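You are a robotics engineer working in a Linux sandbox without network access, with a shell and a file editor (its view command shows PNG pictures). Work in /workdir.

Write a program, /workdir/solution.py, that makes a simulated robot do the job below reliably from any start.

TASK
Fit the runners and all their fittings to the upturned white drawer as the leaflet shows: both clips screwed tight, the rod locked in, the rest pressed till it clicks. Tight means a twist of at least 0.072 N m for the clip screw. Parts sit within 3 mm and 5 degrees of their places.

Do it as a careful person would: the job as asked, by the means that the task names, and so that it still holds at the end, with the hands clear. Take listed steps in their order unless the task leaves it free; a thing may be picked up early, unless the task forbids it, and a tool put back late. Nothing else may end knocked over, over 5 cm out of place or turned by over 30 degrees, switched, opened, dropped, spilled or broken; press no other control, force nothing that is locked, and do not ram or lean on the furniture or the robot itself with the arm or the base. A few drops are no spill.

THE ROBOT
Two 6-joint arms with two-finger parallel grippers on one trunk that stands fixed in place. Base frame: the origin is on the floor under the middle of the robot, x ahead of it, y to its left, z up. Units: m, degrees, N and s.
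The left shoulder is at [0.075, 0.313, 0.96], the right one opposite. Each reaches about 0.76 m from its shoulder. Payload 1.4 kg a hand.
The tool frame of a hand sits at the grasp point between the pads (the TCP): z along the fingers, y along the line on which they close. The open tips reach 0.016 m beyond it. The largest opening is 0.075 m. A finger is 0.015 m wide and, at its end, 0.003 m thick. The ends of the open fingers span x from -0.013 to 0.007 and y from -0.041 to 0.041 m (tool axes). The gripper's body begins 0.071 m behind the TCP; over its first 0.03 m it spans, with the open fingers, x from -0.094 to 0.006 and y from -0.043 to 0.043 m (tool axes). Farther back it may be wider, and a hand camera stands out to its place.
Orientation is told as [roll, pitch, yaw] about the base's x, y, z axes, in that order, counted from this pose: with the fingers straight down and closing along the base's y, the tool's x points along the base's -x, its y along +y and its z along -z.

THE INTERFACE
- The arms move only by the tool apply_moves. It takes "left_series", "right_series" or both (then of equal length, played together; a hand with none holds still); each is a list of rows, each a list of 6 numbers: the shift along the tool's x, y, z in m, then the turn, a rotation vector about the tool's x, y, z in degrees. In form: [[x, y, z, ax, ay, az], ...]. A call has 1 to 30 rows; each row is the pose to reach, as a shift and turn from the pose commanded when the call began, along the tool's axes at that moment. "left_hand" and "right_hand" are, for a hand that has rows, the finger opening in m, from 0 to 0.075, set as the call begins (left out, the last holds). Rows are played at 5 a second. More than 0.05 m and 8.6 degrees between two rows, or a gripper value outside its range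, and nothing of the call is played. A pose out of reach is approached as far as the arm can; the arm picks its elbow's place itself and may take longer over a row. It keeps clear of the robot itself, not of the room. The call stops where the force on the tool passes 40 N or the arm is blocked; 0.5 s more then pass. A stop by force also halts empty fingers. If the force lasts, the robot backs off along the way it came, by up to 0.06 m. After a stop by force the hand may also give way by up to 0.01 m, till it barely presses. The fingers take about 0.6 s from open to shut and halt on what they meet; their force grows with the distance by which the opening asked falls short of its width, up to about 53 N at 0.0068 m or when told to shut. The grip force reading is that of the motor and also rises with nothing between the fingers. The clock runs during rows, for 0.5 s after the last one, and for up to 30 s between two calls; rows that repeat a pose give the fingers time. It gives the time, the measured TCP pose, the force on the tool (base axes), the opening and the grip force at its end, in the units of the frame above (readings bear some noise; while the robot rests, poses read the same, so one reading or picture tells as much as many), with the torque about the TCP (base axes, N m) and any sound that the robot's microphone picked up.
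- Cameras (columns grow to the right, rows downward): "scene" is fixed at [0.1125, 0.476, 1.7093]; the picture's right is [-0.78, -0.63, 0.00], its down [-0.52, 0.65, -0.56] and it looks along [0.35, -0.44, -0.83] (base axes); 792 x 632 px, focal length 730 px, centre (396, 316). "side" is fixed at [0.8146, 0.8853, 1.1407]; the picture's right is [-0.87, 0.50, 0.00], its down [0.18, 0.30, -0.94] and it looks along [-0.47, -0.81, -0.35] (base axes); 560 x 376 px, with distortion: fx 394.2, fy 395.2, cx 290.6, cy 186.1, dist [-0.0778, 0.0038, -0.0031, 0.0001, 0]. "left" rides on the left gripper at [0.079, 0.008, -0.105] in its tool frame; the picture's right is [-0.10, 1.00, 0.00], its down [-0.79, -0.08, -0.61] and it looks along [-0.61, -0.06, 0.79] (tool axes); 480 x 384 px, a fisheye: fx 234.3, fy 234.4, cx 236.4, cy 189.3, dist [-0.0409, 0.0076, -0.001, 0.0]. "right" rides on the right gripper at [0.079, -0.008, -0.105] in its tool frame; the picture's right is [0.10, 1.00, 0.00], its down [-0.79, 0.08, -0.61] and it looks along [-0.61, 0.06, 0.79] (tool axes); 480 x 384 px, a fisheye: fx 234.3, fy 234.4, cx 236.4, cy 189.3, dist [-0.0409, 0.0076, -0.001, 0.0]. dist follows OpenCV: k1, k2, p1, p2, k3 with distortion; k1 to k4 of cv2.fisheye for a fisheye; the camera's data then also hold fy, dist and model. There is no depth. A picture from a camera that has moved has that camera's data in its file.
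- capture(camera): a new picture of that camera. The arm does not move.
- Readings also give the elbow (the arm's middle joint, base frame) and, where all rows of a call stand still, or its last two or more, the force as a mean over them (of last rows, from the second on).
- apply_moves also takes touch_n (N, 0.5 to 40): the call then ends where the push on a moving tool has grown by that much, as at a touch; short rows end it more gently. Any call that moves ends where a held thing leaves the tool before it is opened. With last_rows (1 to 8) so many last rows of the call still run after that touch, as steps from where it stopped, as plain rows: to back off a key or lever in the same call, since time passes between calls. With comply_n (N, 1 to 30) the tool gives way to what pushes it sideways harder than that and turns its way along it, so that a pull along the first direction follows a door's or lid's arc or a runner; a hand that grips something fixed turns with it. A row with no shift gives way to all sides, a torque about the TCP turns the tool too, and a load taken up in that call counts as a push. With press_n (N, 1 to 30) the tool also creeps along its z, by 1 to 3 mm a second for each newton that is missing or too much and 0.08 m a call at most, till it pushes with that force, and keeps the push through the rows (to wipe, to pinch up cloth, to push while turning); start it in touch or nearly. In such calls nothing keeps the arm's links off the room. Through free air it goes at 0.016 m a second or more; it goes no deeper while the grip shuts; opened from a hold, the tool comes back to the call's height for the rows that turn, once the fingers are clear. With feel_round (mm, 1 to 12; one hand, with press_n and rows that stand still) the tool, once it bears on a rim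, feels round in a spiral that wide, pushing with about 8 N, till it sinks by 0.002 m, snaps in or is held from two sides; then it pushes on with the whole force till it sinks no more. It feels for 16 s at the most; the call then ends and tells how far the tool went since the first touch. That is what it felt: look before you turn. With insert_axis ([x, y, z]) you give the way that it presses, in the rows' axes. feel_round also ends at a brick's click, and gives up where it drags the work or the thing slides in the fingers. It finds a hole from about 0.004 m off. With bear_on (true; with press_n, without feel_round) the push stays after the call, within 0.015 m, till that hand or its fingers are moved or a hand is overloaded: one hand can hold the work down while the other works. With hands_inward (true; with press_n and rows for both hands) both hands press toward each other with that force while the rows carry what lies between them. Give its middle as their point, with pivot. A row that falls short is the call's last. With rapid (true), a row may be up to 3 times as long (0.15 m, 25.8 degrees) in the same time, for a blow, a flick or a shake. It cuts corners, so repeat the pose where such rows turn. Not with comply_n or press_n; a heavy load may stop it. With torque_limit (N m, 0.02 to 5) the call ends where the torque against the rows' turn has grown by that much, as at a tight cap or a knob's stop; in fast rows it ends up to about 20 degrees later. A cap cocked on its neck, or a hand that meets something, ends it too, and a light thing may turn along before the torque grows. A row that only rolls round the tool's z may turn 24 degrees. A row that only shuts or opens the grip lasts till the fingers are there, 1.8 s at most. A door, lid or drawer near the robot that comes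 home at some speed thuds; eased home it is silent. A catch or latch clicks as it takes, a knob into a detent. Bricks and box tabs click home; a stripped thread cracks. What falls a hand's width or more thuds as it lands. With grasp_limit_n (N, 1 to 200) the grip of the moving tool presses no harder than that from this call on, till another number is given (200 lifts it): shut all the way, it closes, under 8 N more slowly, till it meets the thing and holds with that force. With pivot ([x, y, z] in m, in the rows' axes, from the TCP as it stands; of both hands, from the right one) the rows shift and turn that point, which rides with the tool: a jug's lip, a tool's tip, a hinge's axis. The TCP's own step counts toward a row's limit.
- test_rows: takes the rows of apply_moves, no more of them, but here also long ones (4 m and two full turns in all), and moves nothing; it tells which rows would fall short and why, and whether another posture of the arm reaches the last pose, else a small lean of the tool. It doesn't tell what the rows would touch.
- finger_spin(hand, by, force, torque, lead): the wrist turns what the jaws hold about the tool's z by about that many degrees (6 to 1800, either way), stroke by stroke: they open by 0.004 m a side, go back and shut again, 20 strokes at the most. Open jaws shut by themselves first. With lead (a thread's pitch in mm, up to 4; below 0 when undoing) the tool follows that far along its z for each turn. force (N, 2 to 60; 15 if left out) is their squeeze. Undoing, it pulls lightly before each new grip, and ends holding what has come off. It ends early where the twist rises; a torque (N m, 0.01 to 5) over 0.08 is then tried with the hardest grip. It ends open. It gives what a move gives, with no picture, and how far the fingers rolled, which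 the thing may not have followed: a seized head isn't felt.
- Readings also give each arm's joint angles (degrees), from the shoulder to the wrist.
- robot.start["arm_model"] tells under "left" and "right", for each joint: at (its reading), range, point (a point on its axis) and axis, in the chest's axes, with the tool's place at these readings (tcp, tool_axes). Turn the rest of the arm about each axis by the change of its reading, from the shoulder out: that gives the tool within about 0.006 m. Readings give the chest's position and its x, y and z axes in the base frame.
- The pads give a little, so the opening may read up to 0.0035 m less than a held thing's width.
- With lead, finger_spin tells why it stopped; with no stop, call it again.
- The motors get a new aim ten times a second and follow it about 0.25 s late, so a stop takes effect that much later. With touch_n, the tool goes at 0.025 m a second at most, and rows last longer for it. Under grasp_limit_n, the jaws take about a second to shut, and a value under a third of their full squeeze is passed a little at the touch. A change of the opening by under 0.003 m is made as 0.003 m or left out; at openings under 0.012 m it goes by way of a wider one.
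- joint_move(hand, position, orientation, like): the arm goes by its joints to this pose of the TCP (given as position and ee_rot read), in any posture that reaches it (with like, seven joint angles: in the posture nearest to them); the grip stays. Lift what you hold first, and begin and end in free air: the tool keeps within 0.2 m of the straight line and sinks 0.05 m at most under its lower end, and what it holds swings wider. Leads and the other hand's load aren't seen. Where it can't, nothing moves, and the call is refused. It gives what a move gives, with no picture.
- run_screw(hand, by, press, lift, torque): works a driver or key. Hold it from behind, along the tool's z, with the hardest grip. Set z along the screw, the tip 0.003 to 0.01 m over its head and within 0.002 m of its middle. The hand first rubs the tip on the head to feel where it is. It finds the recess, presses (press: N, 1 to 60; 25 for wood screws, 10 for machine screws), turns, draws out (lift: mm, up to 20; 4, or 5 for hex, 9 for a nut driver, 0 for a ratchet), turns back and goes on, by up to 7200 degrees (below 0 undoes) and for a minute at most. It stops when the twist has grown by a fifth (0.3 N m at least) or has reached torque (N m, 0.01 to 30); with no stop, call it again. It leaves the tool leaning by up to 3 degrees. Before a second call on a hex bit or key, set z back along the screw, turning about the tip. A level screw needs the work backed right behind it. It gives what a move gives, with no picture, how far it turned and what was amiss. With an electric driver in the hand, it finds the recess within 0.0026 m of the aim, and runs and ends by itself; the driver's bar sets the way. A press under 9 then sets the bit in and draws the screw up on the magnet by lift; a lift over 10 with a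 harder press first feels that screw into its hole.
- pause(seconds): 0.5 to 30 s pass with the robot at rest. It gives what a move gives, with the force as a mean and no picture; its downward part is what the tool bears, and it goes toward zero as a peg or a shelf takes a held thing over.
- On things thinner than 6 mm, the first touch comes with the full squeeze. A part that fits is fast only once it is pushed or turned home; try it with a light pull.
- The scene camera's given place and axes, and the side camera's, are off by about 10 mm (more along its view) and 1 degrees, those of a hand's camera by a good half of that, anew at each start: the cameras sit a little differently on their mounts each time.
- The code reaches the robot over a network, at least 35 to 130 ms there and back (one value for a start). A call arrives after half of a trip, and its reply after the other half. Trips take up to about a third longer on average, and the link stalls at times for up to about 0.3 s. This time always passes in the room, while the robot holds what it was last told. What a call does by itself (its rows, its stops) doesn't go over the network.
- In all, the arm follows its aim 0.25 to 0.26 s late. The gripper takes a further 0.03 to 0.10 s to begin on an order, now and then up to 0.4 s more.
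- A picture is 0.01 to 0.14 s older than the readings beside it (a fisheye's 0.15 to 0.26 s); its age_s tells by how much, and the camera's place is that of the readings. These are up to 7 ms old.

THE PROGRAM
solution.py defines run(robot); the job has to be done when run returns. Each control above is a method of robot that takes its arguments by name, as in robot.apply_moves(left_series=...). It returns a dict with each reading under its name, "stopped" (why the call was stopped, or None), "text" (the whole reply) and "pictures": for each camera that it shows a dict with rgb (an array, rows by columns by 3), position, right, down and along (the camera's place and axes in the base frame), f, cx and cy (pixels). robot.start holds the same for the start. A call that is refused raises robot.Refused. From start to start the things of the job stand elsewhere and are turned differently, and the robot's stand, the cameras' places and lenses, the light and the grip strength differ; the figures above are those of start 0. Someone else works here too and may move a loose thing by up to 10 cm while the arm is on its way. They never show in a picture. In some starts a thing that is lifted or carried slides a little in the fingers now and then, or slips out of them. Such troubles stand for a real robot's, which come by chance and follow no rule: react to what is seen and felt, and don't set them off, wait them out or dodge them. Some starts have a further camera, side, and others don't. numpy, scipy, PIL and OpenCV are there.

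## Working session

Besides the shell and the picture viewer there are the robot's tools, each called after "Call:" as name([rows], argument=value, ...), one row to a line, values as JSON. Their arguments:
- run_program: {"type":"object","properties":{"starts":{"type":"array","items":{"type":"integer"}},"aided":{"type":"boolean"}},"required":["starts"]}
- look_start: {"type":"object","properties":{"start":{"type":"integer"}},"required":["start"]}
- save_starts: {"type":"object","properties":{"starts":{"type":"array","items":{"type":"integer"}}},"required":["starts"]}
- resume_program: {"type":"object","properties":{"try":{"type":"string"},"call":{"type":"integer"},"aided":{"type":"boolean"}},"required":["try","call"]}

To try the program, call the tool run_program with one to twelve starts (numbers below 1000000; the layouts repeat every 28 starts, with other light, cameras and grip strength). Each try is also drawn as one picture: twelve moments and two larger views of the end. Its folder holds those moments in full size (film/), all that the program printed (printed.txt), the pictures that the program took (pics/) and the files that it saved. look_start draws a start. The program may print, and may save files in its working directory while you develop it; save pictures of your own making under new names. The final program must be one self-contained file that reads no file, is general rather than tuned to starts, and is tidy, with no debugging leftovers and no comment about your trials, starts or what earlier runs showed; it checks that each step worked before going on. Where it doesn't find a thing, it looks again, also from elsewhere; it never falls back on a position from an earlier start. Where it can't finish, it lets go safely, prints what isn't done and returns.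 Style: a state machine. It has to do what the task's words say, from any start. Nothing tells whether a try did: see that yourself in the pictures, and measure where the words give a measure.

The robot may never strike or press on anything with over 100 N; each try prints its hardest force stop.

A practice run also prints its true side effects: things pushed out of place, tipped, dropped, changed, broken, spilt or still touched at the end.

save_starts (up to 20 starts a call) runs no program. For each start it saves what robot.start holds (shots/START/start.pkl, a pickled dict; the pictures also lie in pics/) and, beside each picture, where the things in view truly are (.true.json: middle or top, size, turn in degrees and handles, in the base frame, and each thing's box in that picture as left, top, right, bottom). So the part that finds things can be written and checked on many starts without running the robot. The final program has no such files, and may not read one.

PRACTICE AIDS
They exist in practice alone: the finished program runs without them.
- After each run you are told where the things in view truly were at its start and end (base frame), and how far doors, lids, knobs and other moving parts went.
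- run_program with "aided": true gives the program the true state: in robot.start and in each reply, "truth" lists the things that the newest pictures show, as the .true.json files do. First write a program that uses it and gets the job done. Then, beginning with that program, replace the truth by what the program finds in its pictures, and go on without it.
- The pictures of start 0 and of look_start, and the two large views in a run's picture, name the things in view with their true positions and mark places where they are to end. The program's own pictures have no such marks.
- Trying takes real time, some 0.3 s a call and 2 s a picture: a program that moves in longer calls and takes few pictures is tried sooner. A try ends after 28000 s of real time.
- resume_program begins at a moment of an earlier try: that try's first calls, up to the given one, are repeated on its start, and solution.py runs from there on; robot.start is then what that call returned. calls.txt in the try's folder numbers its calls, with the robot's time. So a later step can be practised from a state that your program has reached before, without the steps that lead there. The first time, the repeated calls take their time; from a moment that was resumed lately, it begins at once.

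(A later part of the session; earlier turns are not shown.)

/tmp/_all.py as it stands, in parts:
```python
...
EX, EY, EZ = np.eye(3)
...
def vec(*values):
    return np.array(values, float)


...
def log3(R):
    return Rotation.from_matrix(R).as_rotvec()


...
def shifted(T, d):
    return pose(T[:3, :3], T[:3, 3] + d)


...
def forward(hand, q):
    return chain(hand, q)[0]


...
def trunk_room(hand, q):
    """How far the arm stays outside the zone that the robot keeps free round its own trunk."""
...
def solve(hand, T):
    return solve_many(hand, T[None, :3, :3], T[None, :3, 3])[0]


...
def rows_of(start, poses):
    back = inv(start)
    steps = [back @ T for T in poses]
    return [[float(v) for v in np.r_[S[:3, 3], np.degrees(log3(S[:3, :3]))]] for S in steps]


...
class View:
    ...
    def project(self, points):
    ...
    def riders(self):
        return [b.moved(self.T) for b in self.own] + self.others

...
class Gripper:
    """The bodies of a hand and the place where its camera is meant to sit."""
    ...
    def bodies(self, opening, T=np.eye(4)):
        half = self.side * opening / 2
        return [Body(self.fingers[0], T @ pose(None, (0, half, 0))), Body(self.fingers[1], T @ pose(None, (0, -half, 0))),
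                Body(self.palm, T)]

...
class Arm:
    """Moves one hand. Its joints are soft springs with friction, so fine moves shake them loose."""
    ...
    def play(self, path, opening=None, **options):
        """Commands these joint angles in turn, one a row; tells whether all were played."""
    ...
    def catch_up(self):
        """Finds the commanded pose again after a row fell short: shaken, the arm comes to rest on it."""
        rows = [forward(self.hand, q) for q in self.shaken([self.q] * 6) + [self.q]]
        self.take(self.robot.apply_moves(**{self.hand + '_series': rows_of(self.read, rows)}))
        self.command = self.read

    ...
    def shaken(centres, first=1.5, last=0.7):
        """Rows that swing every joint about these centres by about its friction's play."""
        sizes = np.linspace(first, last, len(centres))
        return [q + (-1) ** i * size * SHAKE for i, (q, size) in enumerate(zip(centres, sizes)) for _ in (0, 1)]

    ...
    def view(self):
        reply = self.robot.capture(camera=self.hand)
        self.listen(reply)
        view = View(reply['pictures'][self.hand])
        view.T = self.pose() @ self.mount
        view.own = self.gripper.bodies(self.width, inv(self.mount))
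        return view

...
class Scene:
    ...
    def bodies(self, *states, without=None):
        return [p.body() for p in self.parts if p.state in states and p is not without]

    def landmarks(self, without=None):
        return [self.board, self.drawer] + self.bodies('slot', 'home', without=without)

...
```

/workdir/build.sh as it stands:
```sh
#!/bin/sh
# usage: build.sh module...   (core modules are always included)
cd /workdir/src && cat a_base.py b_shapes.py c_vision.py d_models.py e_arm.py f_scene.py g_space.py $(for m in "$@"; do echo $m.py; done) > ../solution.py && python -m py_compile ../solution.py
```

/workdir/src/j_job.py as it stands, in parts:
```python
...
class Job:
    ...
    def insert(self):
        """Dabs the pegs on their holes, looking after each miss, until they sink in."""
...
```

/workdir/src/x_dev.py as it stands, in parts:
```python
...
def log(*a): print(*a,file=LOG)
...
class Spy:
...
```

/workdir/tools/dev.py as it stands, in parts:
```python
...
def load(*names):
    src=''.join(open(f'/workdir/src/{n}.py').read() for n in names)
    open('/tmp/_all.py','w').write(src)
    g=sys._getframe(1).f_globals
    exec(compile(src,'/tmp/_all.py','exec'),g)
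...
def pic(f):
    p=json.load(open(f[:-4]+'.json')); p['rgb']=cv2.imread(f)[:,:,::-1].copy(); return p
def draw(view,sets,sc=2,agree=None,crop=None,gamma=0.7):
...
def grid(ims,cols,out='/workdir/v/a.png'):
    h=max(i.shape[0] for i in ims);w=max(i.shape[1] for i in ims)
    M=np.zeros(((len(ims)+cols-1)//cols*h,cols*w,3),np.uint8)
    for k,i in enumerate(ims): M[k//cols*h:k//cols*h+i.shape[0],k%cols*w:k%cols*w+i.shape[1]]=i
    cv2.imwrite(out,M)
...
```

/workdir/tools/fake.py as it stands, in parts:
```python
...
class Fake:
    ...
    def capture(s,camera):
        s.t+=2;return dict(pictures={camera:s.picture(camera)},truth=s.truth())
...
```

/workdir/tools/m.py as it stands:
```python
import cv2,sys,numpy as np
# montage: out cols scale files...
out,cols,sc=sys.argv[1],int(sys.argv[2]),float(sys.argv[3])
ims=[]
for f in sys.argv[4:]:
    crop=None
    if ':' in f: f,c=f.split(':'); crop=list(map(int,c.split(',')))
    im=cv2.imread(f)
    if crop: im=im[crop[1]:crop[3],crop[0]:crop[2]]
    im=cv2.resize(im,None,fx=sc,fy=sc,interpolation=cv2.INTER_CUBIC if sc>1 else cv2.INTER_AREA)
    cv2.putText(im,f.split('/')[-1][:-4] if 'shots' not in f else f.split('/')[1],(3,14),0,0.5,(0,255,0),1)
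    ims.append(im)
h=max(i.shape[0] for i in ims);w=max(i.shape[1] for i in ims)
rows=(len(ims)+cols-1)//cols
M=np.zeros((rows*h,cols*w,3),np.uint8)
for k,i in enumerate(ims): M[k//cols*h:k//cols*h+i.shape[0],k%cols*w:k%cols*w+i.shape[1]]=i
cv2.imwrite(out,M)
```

```bash
cd /workdir && grep -v "view\|go \|reach\|held\|cover" runs/018_start55/log.txt | sed -n '/== right clip/,$p' | cut -c1-150 | head -60; ls runs/018_start55 | head; head -30 runs/018_start55/calls.txt | cut -c1-200
```

```text
   80 == right clip slot 0 #42 [-115.0 -285.0 21.0] tilt 0
   84 take 0.3 w52 o66 lean0f cz0.0 tip [-3.2 0.0 1.7] c [0.0 1.0 0.0] 
   87 hover 0.82 True [0.1 -0.0 -0.2 -0.1 0.5 -0.1] tilt 1/0 ERR[0.1 -0.0 -0.2]
  101 == right clip slot 1 #49 [-114.9 -285.0 20.8] tilt 1
  101 take 2.1 w37 o51 lean10c cz0.0 tip [7.5 18.4 6.9] c [-1.0 -0.0 -0.0] 
  105 hover 0.82 True [0.0 0.4 -0.2 -0.2 -0.6 1.0] tilt 0/0 ERR[0.1 0.4 -0.4]
   #52 t=108 apply_moves {'stopped': 'stopped in row 9 (right hand): the force on the tool passed its limit at 40 N (the readings are from after the s
  112 == right clip slot 3 #54 [-114.9 -284.6 20.6] tilt 0
  112 take 2.1 w37 o51 lean10c cz-0.0 tip [7.5 18.4 6.9] c [-1.0 -0.0 -0.0] 
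  113 hover 0.81 True [-0.1 0.0 -0.0 -0.1 -0.1 -0.4] tilt 0/0 ERR[-0.0 0.5 -0.4]
  128 == right clip slot 4 #60 [-115.0 -284.5 20.6] tilt 0
  128 take 3.5 w52 o66 lean20f cz-0.0 tip [-4.7 0.0 4.1] c [0.0 1.0 0.0] 
  131 hover 0.03 False [0.0 0.0 0.0 -0.0 0.0 0.1] tilt 0/8 ERR[42.0 8.5 -4.4]
  131 == right clip lost 5 #62 [-115.0 -284.5 20.6] tilt 0
  137 sighting ((right clip 0.8)) 0.09 tilt 7/8 ERR[-0.5 -0.5 0.6]
  137 == right clip loose 6 #66 [-157.5 -293.5 25.6] tilt 7
  137 take 2.3 w52 o66 lean15f cz0.1 tip [-3.9 0.0 4.1] c [0.0 1.0 0.0] 
  141 hover 0.72 True [1.6 0.8 -0.8 1.1 -1.2 -0.7] tilt 8/8 ERR[-0.0 0.2 -0.2]
  155 == right clip lost 7 #72 [-156.0 -292.8 24.8] tilt 8
  162 sighting ((right clip 0.82)) 0.07 tilt 9/8 ERR[-0.2 0.6 0.4]
  162 == right clip loose 8 #76 [-156.2 -292.4 25.4] tilt 9
  162 take 4.1 w37 o51 lean18c cz0.1 tip [7.5 18.4 6.9] c [-1.0 -0.0 -0.0] 
  171 hover 0.72 True [0.1 -0.3 -0.6 -0.6 -3.1 0.7] tilt 8/8 ERR[-0.2 0.3 -0.1]
  186 == right clip lost 9 #83 [-156.2 -292.7 24.9] tilt 8
  192 sighting ((right clip 0.54)) 0.01 tilt 23/8 ERR[2.4 -2.8 -6.3]
  196 sighting ((right clip 0.47)) 0 tilt 155/8 ERR[3.3 0.1 0.5]
  200 sighting ((right clip 0.55)) 0.05 tilt 159/8 ERR[-0.5 -0.9 -1.7]
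  200 == right clip loose 10 #91 [-166.5 -297.9 23.3] tilt 159
  200 take 18.0 w52 o69 lean16f cz-0.2 tip [-3.6 0.0 10.4] c [0.0 1.0 0.0] SKEW
  210 hover 0.26 True [-1.3 0.5 0.6 0.1 -0.0 -0.6] tilt 159/8 ERR[-1.9 -0.4 -1.1]
  226 == right clip lost 11 #98 [-167.9 -297.4 23.9] tilt 159
  226 GIVE UP right clip
  226 == right runner slot 0 #98 [0.0 -212.0 33.8] tilt 0
  226 take 0.5 w26 o40 lean20c cz0.0 tip [2.4 0.0 17.1] c [0.0 1.0 0.0] 
  230 hover 0.59 True [-0.0 -0.1 -0.1 -0.2 0.0 -0.2] tilt 0/0 ERR[-0.0 -0.0 -0.4]
  245 == right runner slot 1 #104 [-0.0 -212.0 33.6] tilt 0
  245 take 1.8 w26 o40 lean10f cz-0.0 tip [-25.4 0.0 16.4] c [0.0 1.0 0.0] 
  247 hover 0.35 True [-0.1 0.0 0.0 0.0 -0.1 0.0] tilt 0/0 ERR[-0.1 -0.0 -0.4]
  258 shut 0.0258 0.026 55.5
  261 leave (True lean10f cz-0.0 [5.0 -114.0 85.0] tilt 0)
  278 peck [0.0 0.0 0.0] [-0.5 -0.4 6.7 0.5 0.1 -0.6] TRUE([5.0 -112.0 108.0] -91 1)
  291 peck [0.0 0.0 0.0] [-0.2 -0.1 6.5 0.1 0.1 -0.1] TRUE([5.0 -112.0 108.0] -90 1)
  304 peck [0.8 0.2 0.0] [2.3 -0.8 7.1 0.0 -0.3 -0.1] TRUE([7.0 -112.0 109.0] -90 1)
  316 peck [0.5 0.2 0.0] [1.5 0.0 6.1 -0.0 -0.4 0.1] TRUE([6.0 -111.0 109.0] -90 1)
  329 peck [0.2 0.5 0.0] [1.5 0.5 6.0 0.0 -0.2 -0.0] TRUE([6.0 -111.0 108.0] -90 1)
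  342 peck [0.0 0.5 0.0] [0.7 0.8 5.7 0.1 -0.2 0.0] TRUE([5.0 -111.0 108.0] -90 1)
  354 peck [-1.0 0.2 0.0] [0.2 -0.0 5.9 0.2 -0.2 -0.0] TRUE([4.0 -111.0 108.0] -90 1)
  367 peck [-1.2 0.2 0.0] [-1.9 0.4 5.8 0.0 -0.0 0.1] TRUE([3.0 -112.0 108.0] -90 1)
  380 peck [-0.8 0.5 0.0] [1.2 1.2 6.5 0.2 -0.5 0.1] TRUE([6.0 -110.0 109.0] -90 1)
  392 peck [-0.8 0.5 0.0] [-0.4 -0.0 5.6 0.2 -0.2 -0.1] TRUE([3.0 -111.0 108.0] -90 1)
  405 peck [1.0 -0.5 0.0] [1.4 -0.1 6.2 0.0 -0.3 0.1] TRUE([6.0 -112.0 108.0] -90 1)
  418 peck [0.8 -0.5 0.0] [2.9 0.4 6.2 0.2 -0.5 0.2] TRUE([7.0 -111.0 109.0] -90 1)
  421 leave (False lean25f cz-0.4 [-30.0 -234.2 23.1] tilt 23)
  434 laid [-27.3 -220.5 41.5] TRUE([-27.0 -220.0 38.0] -90 22)
  437 sighting ((right runner 0.51)) 0.12 tilt 88/22 ERR[0.1 -3.8 -5.9]
  443 sighting ((right runner 0.3)) 0 tilt 44/66 ERR[0.2 21.9 5.8]
  443 == right runner lost 2 #185 [-0.1 -212.0 33.6] tilt 0
  450 sighting ((right runner 0.34)) 0 tilt 147/90 ERR[-0.4 -14.4 2.4]
  454 sighting ((right runner 0.29)) 0.01 tilt 45/90 ERR[4.1 -15.1 10.9]
  464 sighting ((right runner 0.31)) 0 tilt 90/56 ERR[24.7 13.3 -8.1]
calls.txt
film
film.png
log.txt
pics
printed.txt
solution.py
views.pk
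1 4.7 s apply_moves
2 6.0 s apply_moves
3 6.1 s capture
4 9.1 s apply_moves
5 9.2 s capture
6 12.1 s apply_moves
7 12.2 s capture
8 14.7 s apply_moves
9 14.8 s capture
10 18.1 s apply_moves
11 18.2 s capture
12 23.0 s apply_moves
13 23.1 s capture
14 28.5 s apply_moves
15 28.6 s capture
16 31.4 s apply_moves
17 31.5 s capture
18 35.5 s apply_moves
19 35.6 s capture
20 40.8 s apply_moves
21 40.9 s capture
22 45.4 s apply_moves
23 45.5 s capture
24 50.1 s apply_moves
25 50.2 s capture
26 54.1 s apply_moves
27 55.5 s apply_moves
28 55.5 s capture
29 58.3 s apply_moves
30 58.4 s capture
```

```bash
cd /workdir && sed -n '/  80 == right clip/,/ 137 == /p' runs/018_start55/log.txt | cut -c1-400 | grep -v "cover\|take\b.*tip"; cat > tools/vq.py <<'E'
import sys;sys.path.insert(0,'/workdir/tools')
from dev import *
load('a_base','b_shapes','c_vision','d_models','e_arm','f_scene','g_space')
f=open(sys.argv[1]+'/views.pk','rb');L=[]
while True:
    try: L.append(pickle.load(f))
    except EOFError: break
for n in map(int,sys.argv[2:]):
    d=L[n-1];T=forward(d['hand'],d['q']);print(n,d['hand'],'q',np.degrees(d['q']).round(0),'p',T[:3,3].round(3),'x',T[:3,0].round(2),'z',T[:3,2].round(2),'trunk',trunk_room(d['hand'],d['q'][None]).round(3),'tool',d['tool'][:3,3].round(3))
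E
python tools/vq.py runs/018_start55 21 22 23; python tools/vq.py runs/018_start66 9 27; grep -n " 543 ==" -B8 runs/018_start66/log.txt | cut -c1-120
```

```text
   80 == right clip slot 0 #42 [-115.0 -285.0 21.0] tilt 0
   80 go 1 0
   84 go 1 0
   87   view 21 #45 0.61 [-0.4 0.4 0.1 -0.1 0.1 0.2]
   87 hover 0.82 True [0.1 -0.0 -0.2 -0.1 0.5 -0.1] tilt 1/0 ERR[0.1 -0.0 -0.2]
   99 reach [-0.9 -0.9 9.2]
  101 == right clip slot 1 #49 [-114.9 -285.0 20.8] tilt 1
  101 go 1 0
  105   view 22 #51 0.56 [-0.2 -0.8 0.3 -0.0 -0.1 0.0]
  105 hover 0.82 True [0.0 0.4 -0.2 -0.2 -0.6 1.0] tilt 0/0 ERR[0.1 0.4 -0.4]
   #52 t=108 apply_moves {'stopped': 'stopped in row 9 (right hand): the force on the tool passed its limit at 40 N (the readings are from after the stop); the commanded pose is now the measured one', 'stopped in row 9 (right hand)': 'the force on the tool passed its limit at 40 N (the readings are from after the stop); the commanded pose is now the measured one'}
  108 TROUBLE take Trouble() (take reach)
  112 == right clip slot 3 #54 [-114.9 -284.6 20.6] tilt 0
  112 go 1 0
  113   view 23 #56 0.58 [0.3 0.1 -0.1 0.0 0.1 0.1]
  113 hover 0.81 True [-0.1 0.0 -0.0 -0.1 -0.1 -0.4] tilt 0/0 ERR[-0.0 0.5 -0.4]
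  125 reach [-0.8 -1.7 5.0]
  128 == right clip slot 4 #60 [-115.0 -284.5 20.6] tilt 0
  128 go 1 0
  131   view 24 #62 0.55 [1.0 0.3 -0.2 0.1 -0.1 0.1]
  131 hover 0.03 False [0.0 0.0 0.0 -0.0 0.0 0.1] tilt 0/8 ERR[42.0 8.5 -4.4]
  131 == right clip lost 5 #62 [-115.0 -284.5 20.6] tilt 0
  131 go 3 0
  134   view 25 #64 0.6 [0.2 0.8 -0.1 -0.1 -0.2 0.2]
  134 go 3 0
  137   view 26 #66 0.6 [-0.4 -0.8 -0.4 -0.1 0.1 0.1]
  137 sighting ((right clip 0.8)) 0.09 tilt 7/8 ERR[-0.5 -0.5 0.6]
  137 == right clip loose 6 #66 [-157.5 -293.5 25.6] tilt 7
21 right q [  9.  23. 130.  30.  -3.   5.] p [ 0.286 -0.253  0.774] x [-1.   -0.06  0.07] z [-0.07  0.04 -1.  ] trunk [0.043] tool [-0.119 -0.291  0.059]
22 right q [ 18.  20. 136.  27. -12. -74.] p [ 0.293 -0.234  0.765] x [ 0.02 -0.98 -0.18] z [-0.1   0.18 -0.98] trunk [0.071] tool [-0.109 -0.274  0.053]
23 right q [ 18.  18. 137.  27. -12. -75.] p [ 0.292 -0.23   0.769] x [ 0.05 -0.98 -0.2 ] z [-0.09  0.19 -0.98] trunk [0.069] tool [-0.11  -0.269  0.058]
9 right q [-47.  50.  86.  46. -12.  55.] p [ 0.381 -0.543  0.763] x [0.19 0.96 0.19] z [ 0.11  0.17 -0.98] trunk [0.182] tool [-0.068 -0.465  0.039]
27 left q [ 24.  65.  55.  76.   2. -95.] p [0.482 0.431 0.769] x [ 0.48 -0.88  0.01] z [-0.24 -0.14 -0.96] trunk [0.249] tool [0.027 0.498 0.043]
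298-  534 go 1 0
299-  538   view 100 #270 0.76 [0.1 -0.6 -0.5 -0.0 -0.2 -0.2]
300-  538 go 1 0
301-  540   view 101 #272 0.74 [-0.7 0.2 0.3 0.1 -0.1 -0.2]
302-  540 go 1 0
303-  543   view 102 #274 0.71 [-1.6 -1.3 0.1 -0.1 0.2 -0.2]
304-  543 sighting ((left clip 0.9)) 0.17 tilt 8/8 ERR[0.4 0.2 -0.6]
305-  543 spot [31.7 27.3 92.0] 0.2 left clip
306:  543 == left clip loose 11 #274 [32.4 25.2 92.4] tilt 8
307-  543 GIVE UP left clip
308:  543 == left runner slot 0 #274 [0.0 212.0 33.8] tilt 0
```

View /workdir/runs/018_start55/film.png

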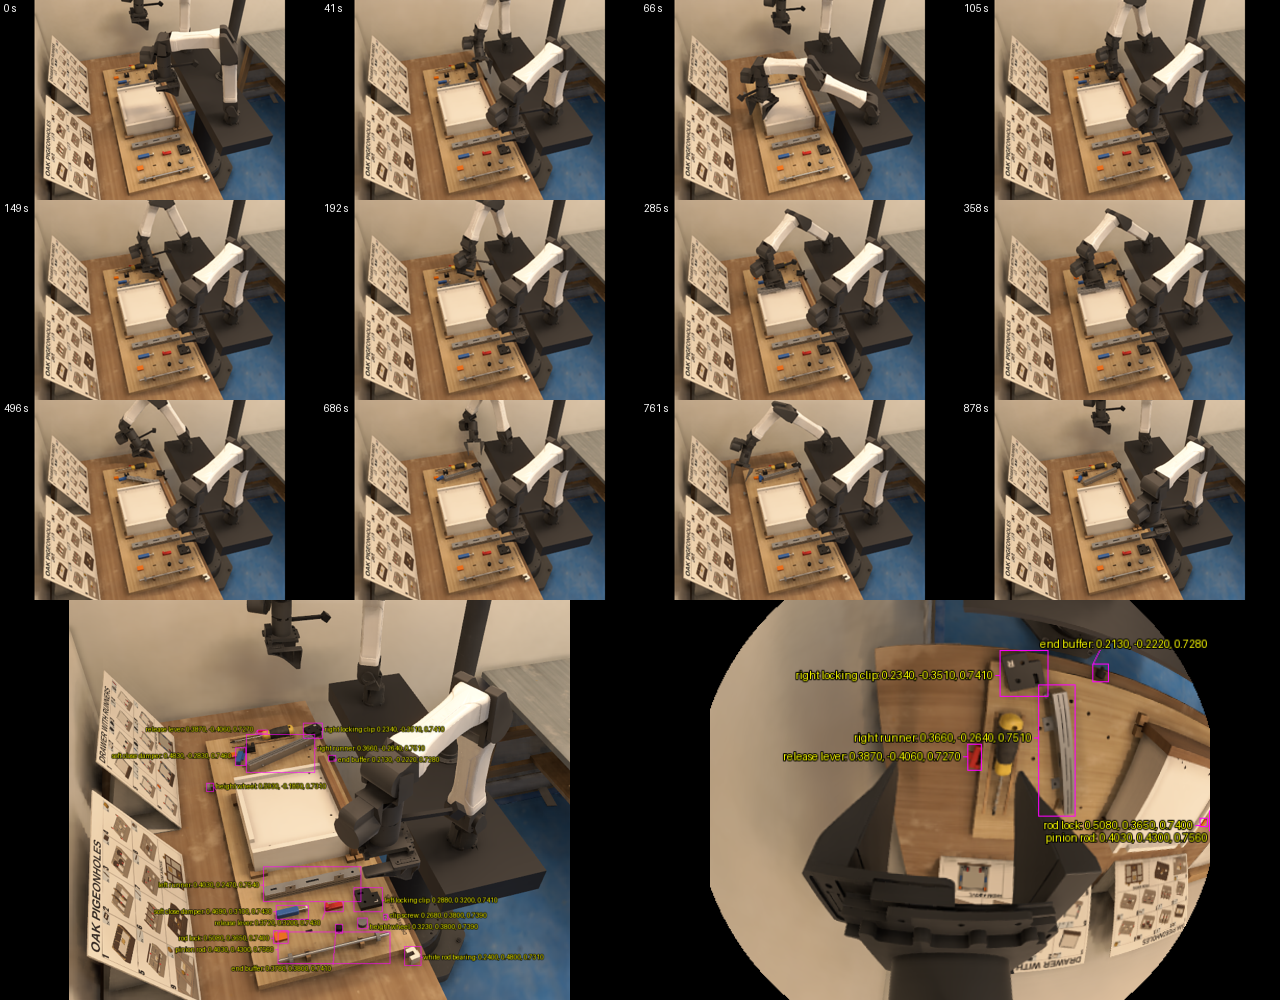

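```bash
cd /workdir && ls runs/018_start55/film runs/018_start55/pics | head -30; sed -n 42,62p runs/018_start55/calls.txt | tr '\n' ';'; cat src/x_fric2.py | head -30
```

```text
runs/018_start55/film:
00_0s.png
01_41s.png
02_66s.png
03_105s.png
04_149s.png
05_192s.png
06_285s.png
07_358s.png
08_496s.png
09_686s.png
10_761s.png
11_878s.png

runs/018_start55/pics:
000_left.json
000_left.png
000_right.json
000_right.png
000_scene.json
000_scene.png
000_side.json
000_side.png
004_right.json
004_right.png
006_right.json
006_right.png
009_right.json
009_right.png
011_right.json
42 79.8 s capture;43 84.1 s apply_moves;44 86.8 s apply_moves;45 86.9 s capture;46 92.2 s apply_moves;47 95.4 s apply_moves;48 98.6 s apply_moves;49 101.4 s apply_moves;50 105.1 s apply_moves;51 105.2 s capture;52 107.6 s apply_moves;53 108.8 s apply_moves;54 112.0 s apply_moves;55 113.3 s apply_moves;56 113.5 s capture;57 118.4 s apply_moves;58 121.6 s apply_moves;59 124.8 s apply_moves;60 127.6 s apply_moves;61 131.3 s apply_moves;62 131.4 s capture;import os
def run(robot):
    S=Simple(robot);rng=np.random.default_rng(1);out=[]
    b=np.radians([0.35,1.2,0.9,0.7,0.55,0.6])*vec(1,-1,1,-1,1,1)
    V={'none':[0,0],'fast12':[a*(-1)**i for i,a in enumerate(np.linspace(2.2,1.4,12))],'fast12lo':[a*(-1)**i for i,a in enumerate(np.linspace(2,1,12))],'fast20':[a*(-1)**i for i,a in enumerate(np.linspace(2.2,1,20))],
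       'fast8':[a*(-1)**i for i,a in enumerate(np.linspace(2.2,1.2,8))],
       'slow6':[a*(-1)**i for i,a in enumerate(np.linspace(1.5,0.7,6)) for _ in(0,1)],'slow12':[a*(-1)**i for i,a in enumerate(np.linspace(1.5,0.6,12)) for _ in(0,1)],
       'flat12':[1.5*(-1)**i for i in range(12)]}
    for h,T in(('left',pose(DOWN,[0.42,0.2,0.9])),('right',pose(turn(EY,-15)@turn(EZ,60)@DOWN,[0.33,-0.3,0.88]))):
        S.joint(h,T);q=solve(h,T)[0]
        for name,A in list(V.items())[int(os.getcwd().split('start')[1])%8:][:1]:
            E=[]
            for k in range(8):
                S.joint(h,forward(h,q+np.radians(rng.choice([-2.5,2.5],6))*vec(1,0.8,0.8,1,1,1)))
                r=S.play(h,[blend(S.cmd[h],T,0.5),T]+[forward(h,q+b*a) for a in A]+[T])
                R=read_pose(h,r);E.append(np.r_[np.degrees(solve(h,R)[0]-q),(R-T)[:3,3]*1e3])
            E=np.array(E);out.append(f'{h} {name} mean {E.mean(0).round(2)} sd {E.std(0).round(2)}'.replace('\n',''))
        S.joint(h,pose(DOWN,[0.25,0.45*SIGN[h],0.95]))
    open('out.txt','w').write('\n'.join(out)+'\n')
```

```bash
cd /workdir && cat > src/x_e1.py <<'E'
def run(robot):
    robot=Spy(robot);arm=Arm(robot,'right',np.eye(4));arm.catch_up();T0=arm.read
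    def show(tag,T): log(tag,'miss',((arm.read-T)[:3,3]*1e3).round(1),'dq',np.degrees(arm.q-solve('right',T)).round(2),'F',arm.force,'w',arm.width,'z',arm.read[2,3])
    log(T0,np.degrees(arm.q))
    log(robot.test_rows(right_series=rows_of(T0,[shifted(T0,-h*EZ) for h in(0.01,0.02,0.03,0.04)]))['text'][:600])
    for h in(0,0.008,0.014,0.020,0.026,0.032):
        T=shifted(T0,vec(0,0.003,-h));q=solve('right',T);arm.play(arm.shaken([q]*6)+[q]*2);show(h,T)
        if h in(0.014,0.032): robot.capture(camera='right')
    robot.capture(camera='scene');robot.capture(camera='side')
    T=shifted(T0,vec(0,0,0.03));q=solve('right',T);arm.play([q]*3)
    for k in range(2):
      for s in(1,-1):
        T=shifted(T0,vec(0,0,0.03));q=solve('right',T);arm.play([q+s*np.radians(3)*vec(1,-1,1,-1,1,1)]*3+[q+s*np.radians(a)*vec(1,-1,1,-1,1,1) for a in(2,1,0,0,0)]);show(('side',s),T)
E
sh build.sh x_dev x_e1
```

```text
(no output)
```

Call:
resume_program(try="018_start55", call=44)

```text
start 55: the program ran to its end; ended at 121 s after 17 calls; force stops 0; side effects: none; picture: runs/019_start55/film.png
truly, at the start (base frame, m): left locking clip middle [0.288, 0.32, 0.741], turned -90.0 degrees; right locking clip middle [0.288, -0.25, 0.741], turned -90.0 degrees; pinion rod middle [0.403, 0.43, 0.756], turned 0.0 degrees; clip screw middle [0.268, 0.38, 0.739], turned -90.0 degrees; release lever middle [0.372, 0.32, 0.743], turned -90.0 degrees; height wheel middle [0.323, 0.38, 0.739], turned -90.0 degrees; left runner middle [0.403, 0.247, 0.754], turned -90.0 degrees; end buffer middle [0.378, 0.38, 0.741], turned -90.0 degrees; soft close damper middle [0.469, 0.31, 0.743], turned -90.0 degrees; white rod bearing middle [0.24, 0.48, 0.731], turned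 -172.0 degrees; rod lock middle [0.508, 0.365, 0.74], turned -90.0 degrees; clip screw middle [0.268, -0.31, 0.739], turned -90.0 degrees; release lever middle [0.387, -0.406, 0.727], turned -122.0 degrees; height wheel middle [0.593, -0.185, 0.731], turned -90.0 degrees; right runner middle [0.403, -0.177, 0.754], turned -90.0 degrees; end buffer middle [0.213, -0.222, 0.728], turned -9.0 degrees
truly, at the end (base frame, m): left locking clip middle [0.288, 0.32, 0.741], turned -90.0 degrees; right locking clip middle [0.288, -0.25, 0.741], turned -90.0 degrees; pinion rod middle [0.403, 0.43, 0.756], turned 0.0 degrees; clip screw middle [0.268, 0.38, 0.739], turned -90.0 degrees; release lever middle [0.372, 0.32, 0.743], turned -90.0 degrees; height wheel middle [0.323, 0.38, 0.739], turned -90.0 degrees; left runner middle [0.403, 0.247, 0.754], turned -90.0 degrees; end buffer middle [0.378, 0.38, 0.741], turned -90.0 degrees; soft close damper middle [0.469, 0.31, 0.743], turned -90.0 degrees; white rod bearing middle [0.24, 0.48, 0.731], turned -172.0 degrees; rod lock middle [0.508, 0.365, 0.74], turned -90.0 degrees; clip screw middle [0.268, -0.31, 0.739], turned -90.0 degrees; release lever middle [0.387, -0.406, 0.727], turned -122.0 degrees; height wheel middle [0.593, -0.185, 0.731], turned -90.0 degrees; right runner middle [0.403, -0.177, 0.754], turned -90.0 degrees; end buffer middle [0.213, -0.222, 0.728], turned -9.0 degrees
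```

```bash
cd /workdir && cat runs/019_start55/log.txt | cut -c1-330; ls runs/019_start55/pics; python tools/m.py v/a.png 2 1 $(ls runs/019_start55/pics/*right.png | tail -2) $(ls runs/019_start55/pics/*scene.png | tail -1) $(ls runs/019_start55/pics/*side.png | tail -1)
```

```text
[[-1.   -0.05 -0.07  0.29]
 [-0.05  1.    0.05 -0.25]
 [ 0.07  0.05 -1.    0.77]
 [ 0.    0.    0.    1.  ]] [  9.21  24.49 129.79  29.5   -3.23   6.3 ]
every row is in reach
0 miss [0.6 0.8 0.2] dq [ 0.03  0.14 -0.27  0.2  -0.13  0.23] F [ 0.1  0.7 -0.3] w 0.066 z 0.7694
0.008 miss [-0.8  0.8 -0.7] dq [ 0.22  0.28 -0.12  0.14  0.05  0.22] F [-1.  -1.2 -0.5] w 0.066 z 0.7605
0.014 miss [-1.5  0.3 -0.1] dq [0.17 0.06 0.04 0.2  0.06 0.06] F [ 0.1 -0.5 -0.3] w 0.066 z 0.7551
0.02 miss [-0.3  0.5  5.5] dq [ 0.15 -0.72 -0.62  1.84  0.11  0.34] F [-0.1  1.1  4.9] w 0.066 z 0.7547
0.026 miss [-0.1  0.8 11.3] dq [ 0.33 -1.52 -1.25  3.69  0.34  0.61] F [-0.9  0.7 10.4] w 0.066 z 0.7545
0.032 miss [ 0.   0.5 17.1] dq [ 0.3  -2.69 -1.36  4.99  0.43  0.69] F [-1.   1.7 16.3] w 0.0658 z 0.7543
('side', 1) miss [0.6 1.1 0.7] dq [ 0.58 -0.66  0.46 -0.57  0.65  0.68] F [-3.9   0.3   0.62] w 0.066 z 0.7999
('side', -1) miss [-0.2  0.3 -1.3] dq [-0.28  1.05 -0.78  0.69 -0.58 -0.29] F [ 4.24 -0.08 -1.88] w 0.066 z 0.7979
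('side', 1) miss [0.5 0.8 1.8] dq [ 0.44 -0.79  0.34 -0.23  0.54  0.64] F [-4.46 -0.03  0.74] w 0.066 z 0.801
('side', -1) miss [-0.4  0.6 -1.3] dq [-0.23  1.2  -0.94  0.89 -0.61 -0.24] F [ 4.3  -0.22 -1.46] w 0.066 z 0.7979
066_right.json
066_right.png
071_right.json
071_right.png
072_scene.json
072_scene.png
073_side.json
073_side.png
```

View /workdir/v/a.png

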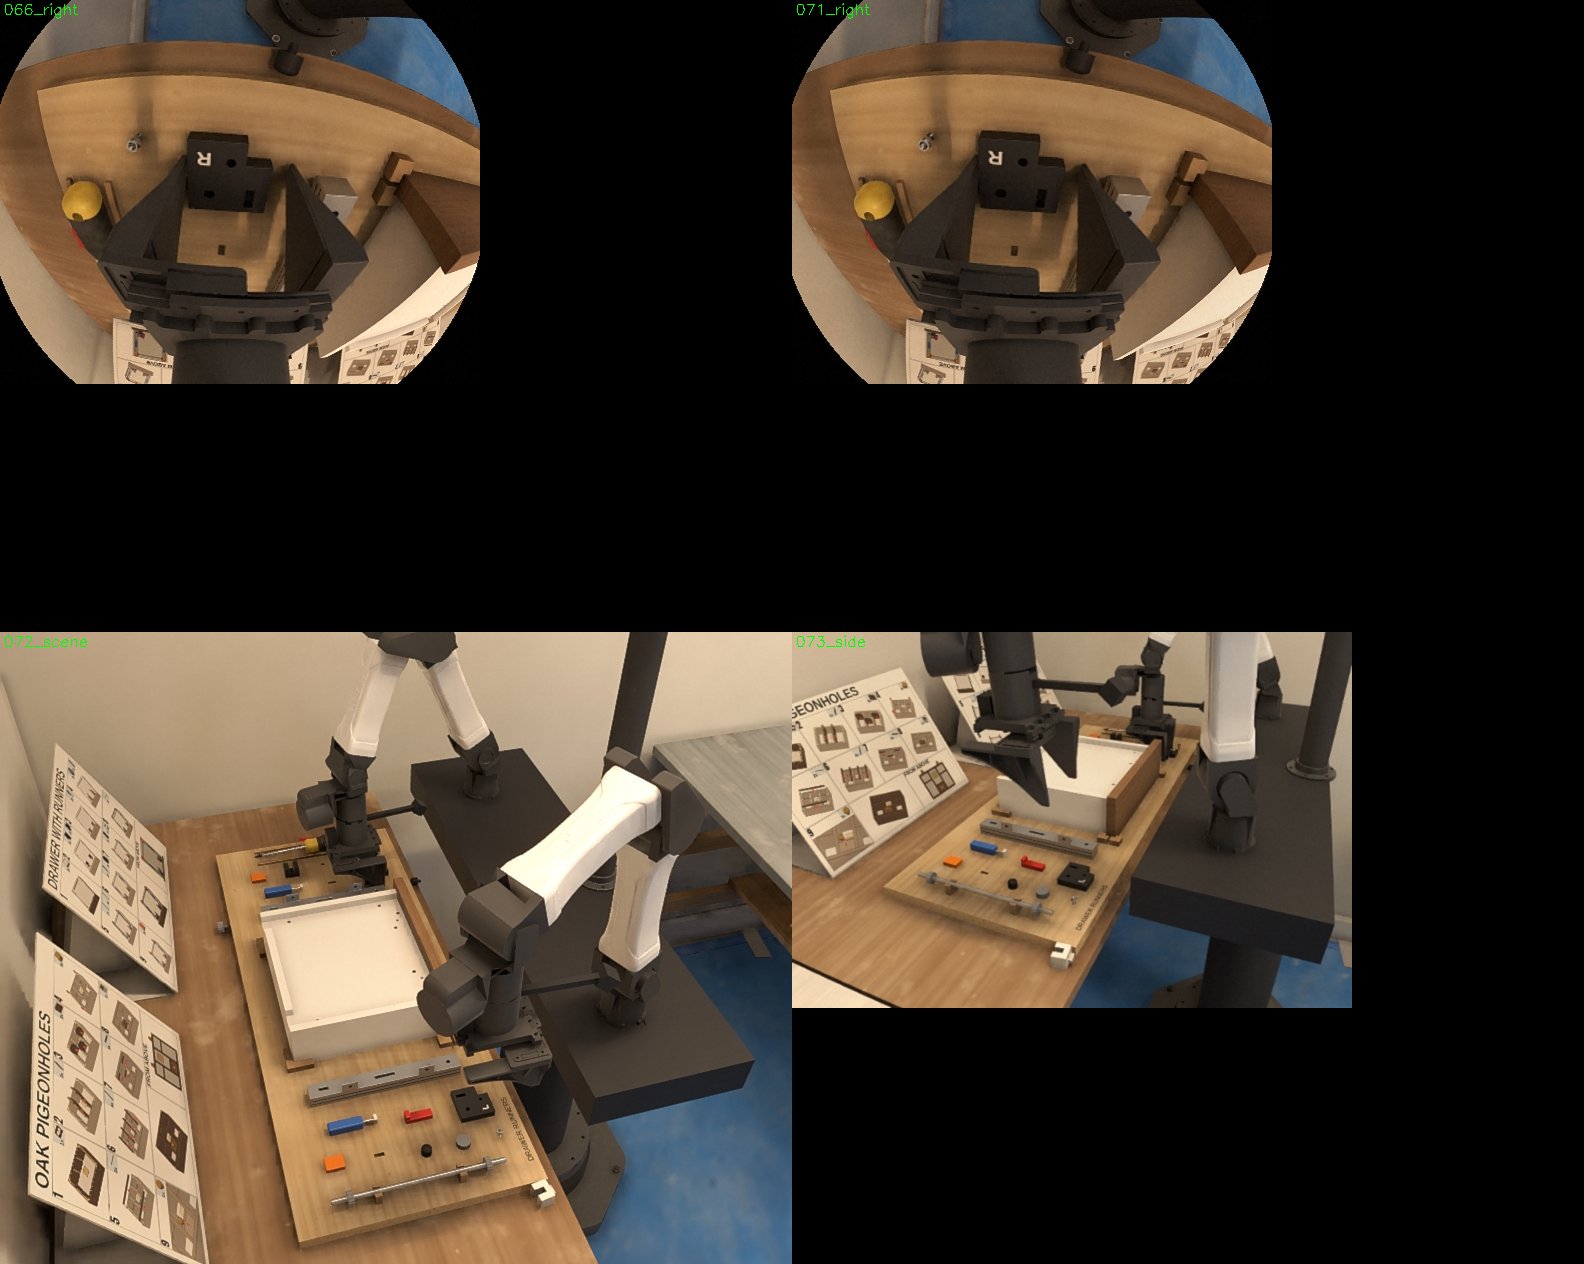

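```bash
cd /workdir && cat >> tools/dev.py <<'E'
def logged(folder):
    f=open(folder+'/views.pk','rb');L=[]
    while True:
        try: L.append(pickle.load(f))
        except EOFError: return L
def view_of(folder,n,L=None):
    """Logged view number n of a run, rebuilt; also its record."""
    g=sys._getframe(1).f_globals;L=L or logged(folder);d=L[n-1]
    files=sorted((f for f in glob.glob(folder+'/pics/*.png') if not os.path.basename(f).startswith('000') and f.endswith(('left.png','right.png'))),key=lambda f:int(os.path.basename(f).split('_')[0]))
    v=g['View'](pic(files[n-1]));v.T=d['T'];v.tool=d['tool'];v.own=[g['Body'](b.shape,T) for b,T in zip(g['Gripper'](d['hand']).bodies(0.07),d['own'])];v.score=d['score']
    return v,d
def scene_of(scene,d):
    for p,(s,T) in zip(scene.parts,d['parts']): p.state,p.T=s,T
    return scene
def outline(view,bodies,fixed=()):
    g=sys._getframe(1).f_globals;e=g['Edges'](view,bodies,list(fixed));return view.project(e.P)
E
cat > tools/t1.py <<'E'
import sys;sys.path.insert(0,'/workdir/tools')
from dev import *
load('a_base','b_shapes','c_vision','d_models','e_arm','f_scene','g_space')
for s in (53,55,66,83):
    L=logged(f'runs/018_start{s}')
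    for h in('left','right'):
        m=[d for d in L if d['hand']==h][0]['mount'];N=Gripper(h).camera
        print(s,h,((m-N)[:3,3]*1e3).round(1),np.degrees(log3(m[:3,:3]@N[:3,:3].T)).round(2))
v,d=view_of('runs/018_start55',21);sc=scene_of(Scene(),d)
a=draw(v,[outline(v,v.riders()),outline(v,sc.landmarks(),v.riders())])
v,d=view_of('runs/018_start55',1);
b=draw(v,[outline(v,v.riders())])
grid([a,b],2)
E
python tools/t1.py
```

```text
53 left [-4.   0.8  1.8] [-1.01  0.19  0.47]
53 right [-7.3  1.3 -5.7] [ 0.43 -0.3  -0.3 ]
55 left [-3.5 -0.5  2. ] [-0.18 -0.27  0.17]
55 right [-1.6 -0.  -1.8] [-0.98 -0.06  0.1 ]
66 left [-0.1  0.4 -4.8] [-0.04 -0.43 -0.03]
66 right [ 1.3 -1.7  3.9] [-0.38  0.19  0.33]
83 left [ 1.8 -0.6 -0.1] [-0.14 -0.17  0.04]
83 right [-1.3  3.4  1.6] [ 0.37 -0.74 -0.44]
```

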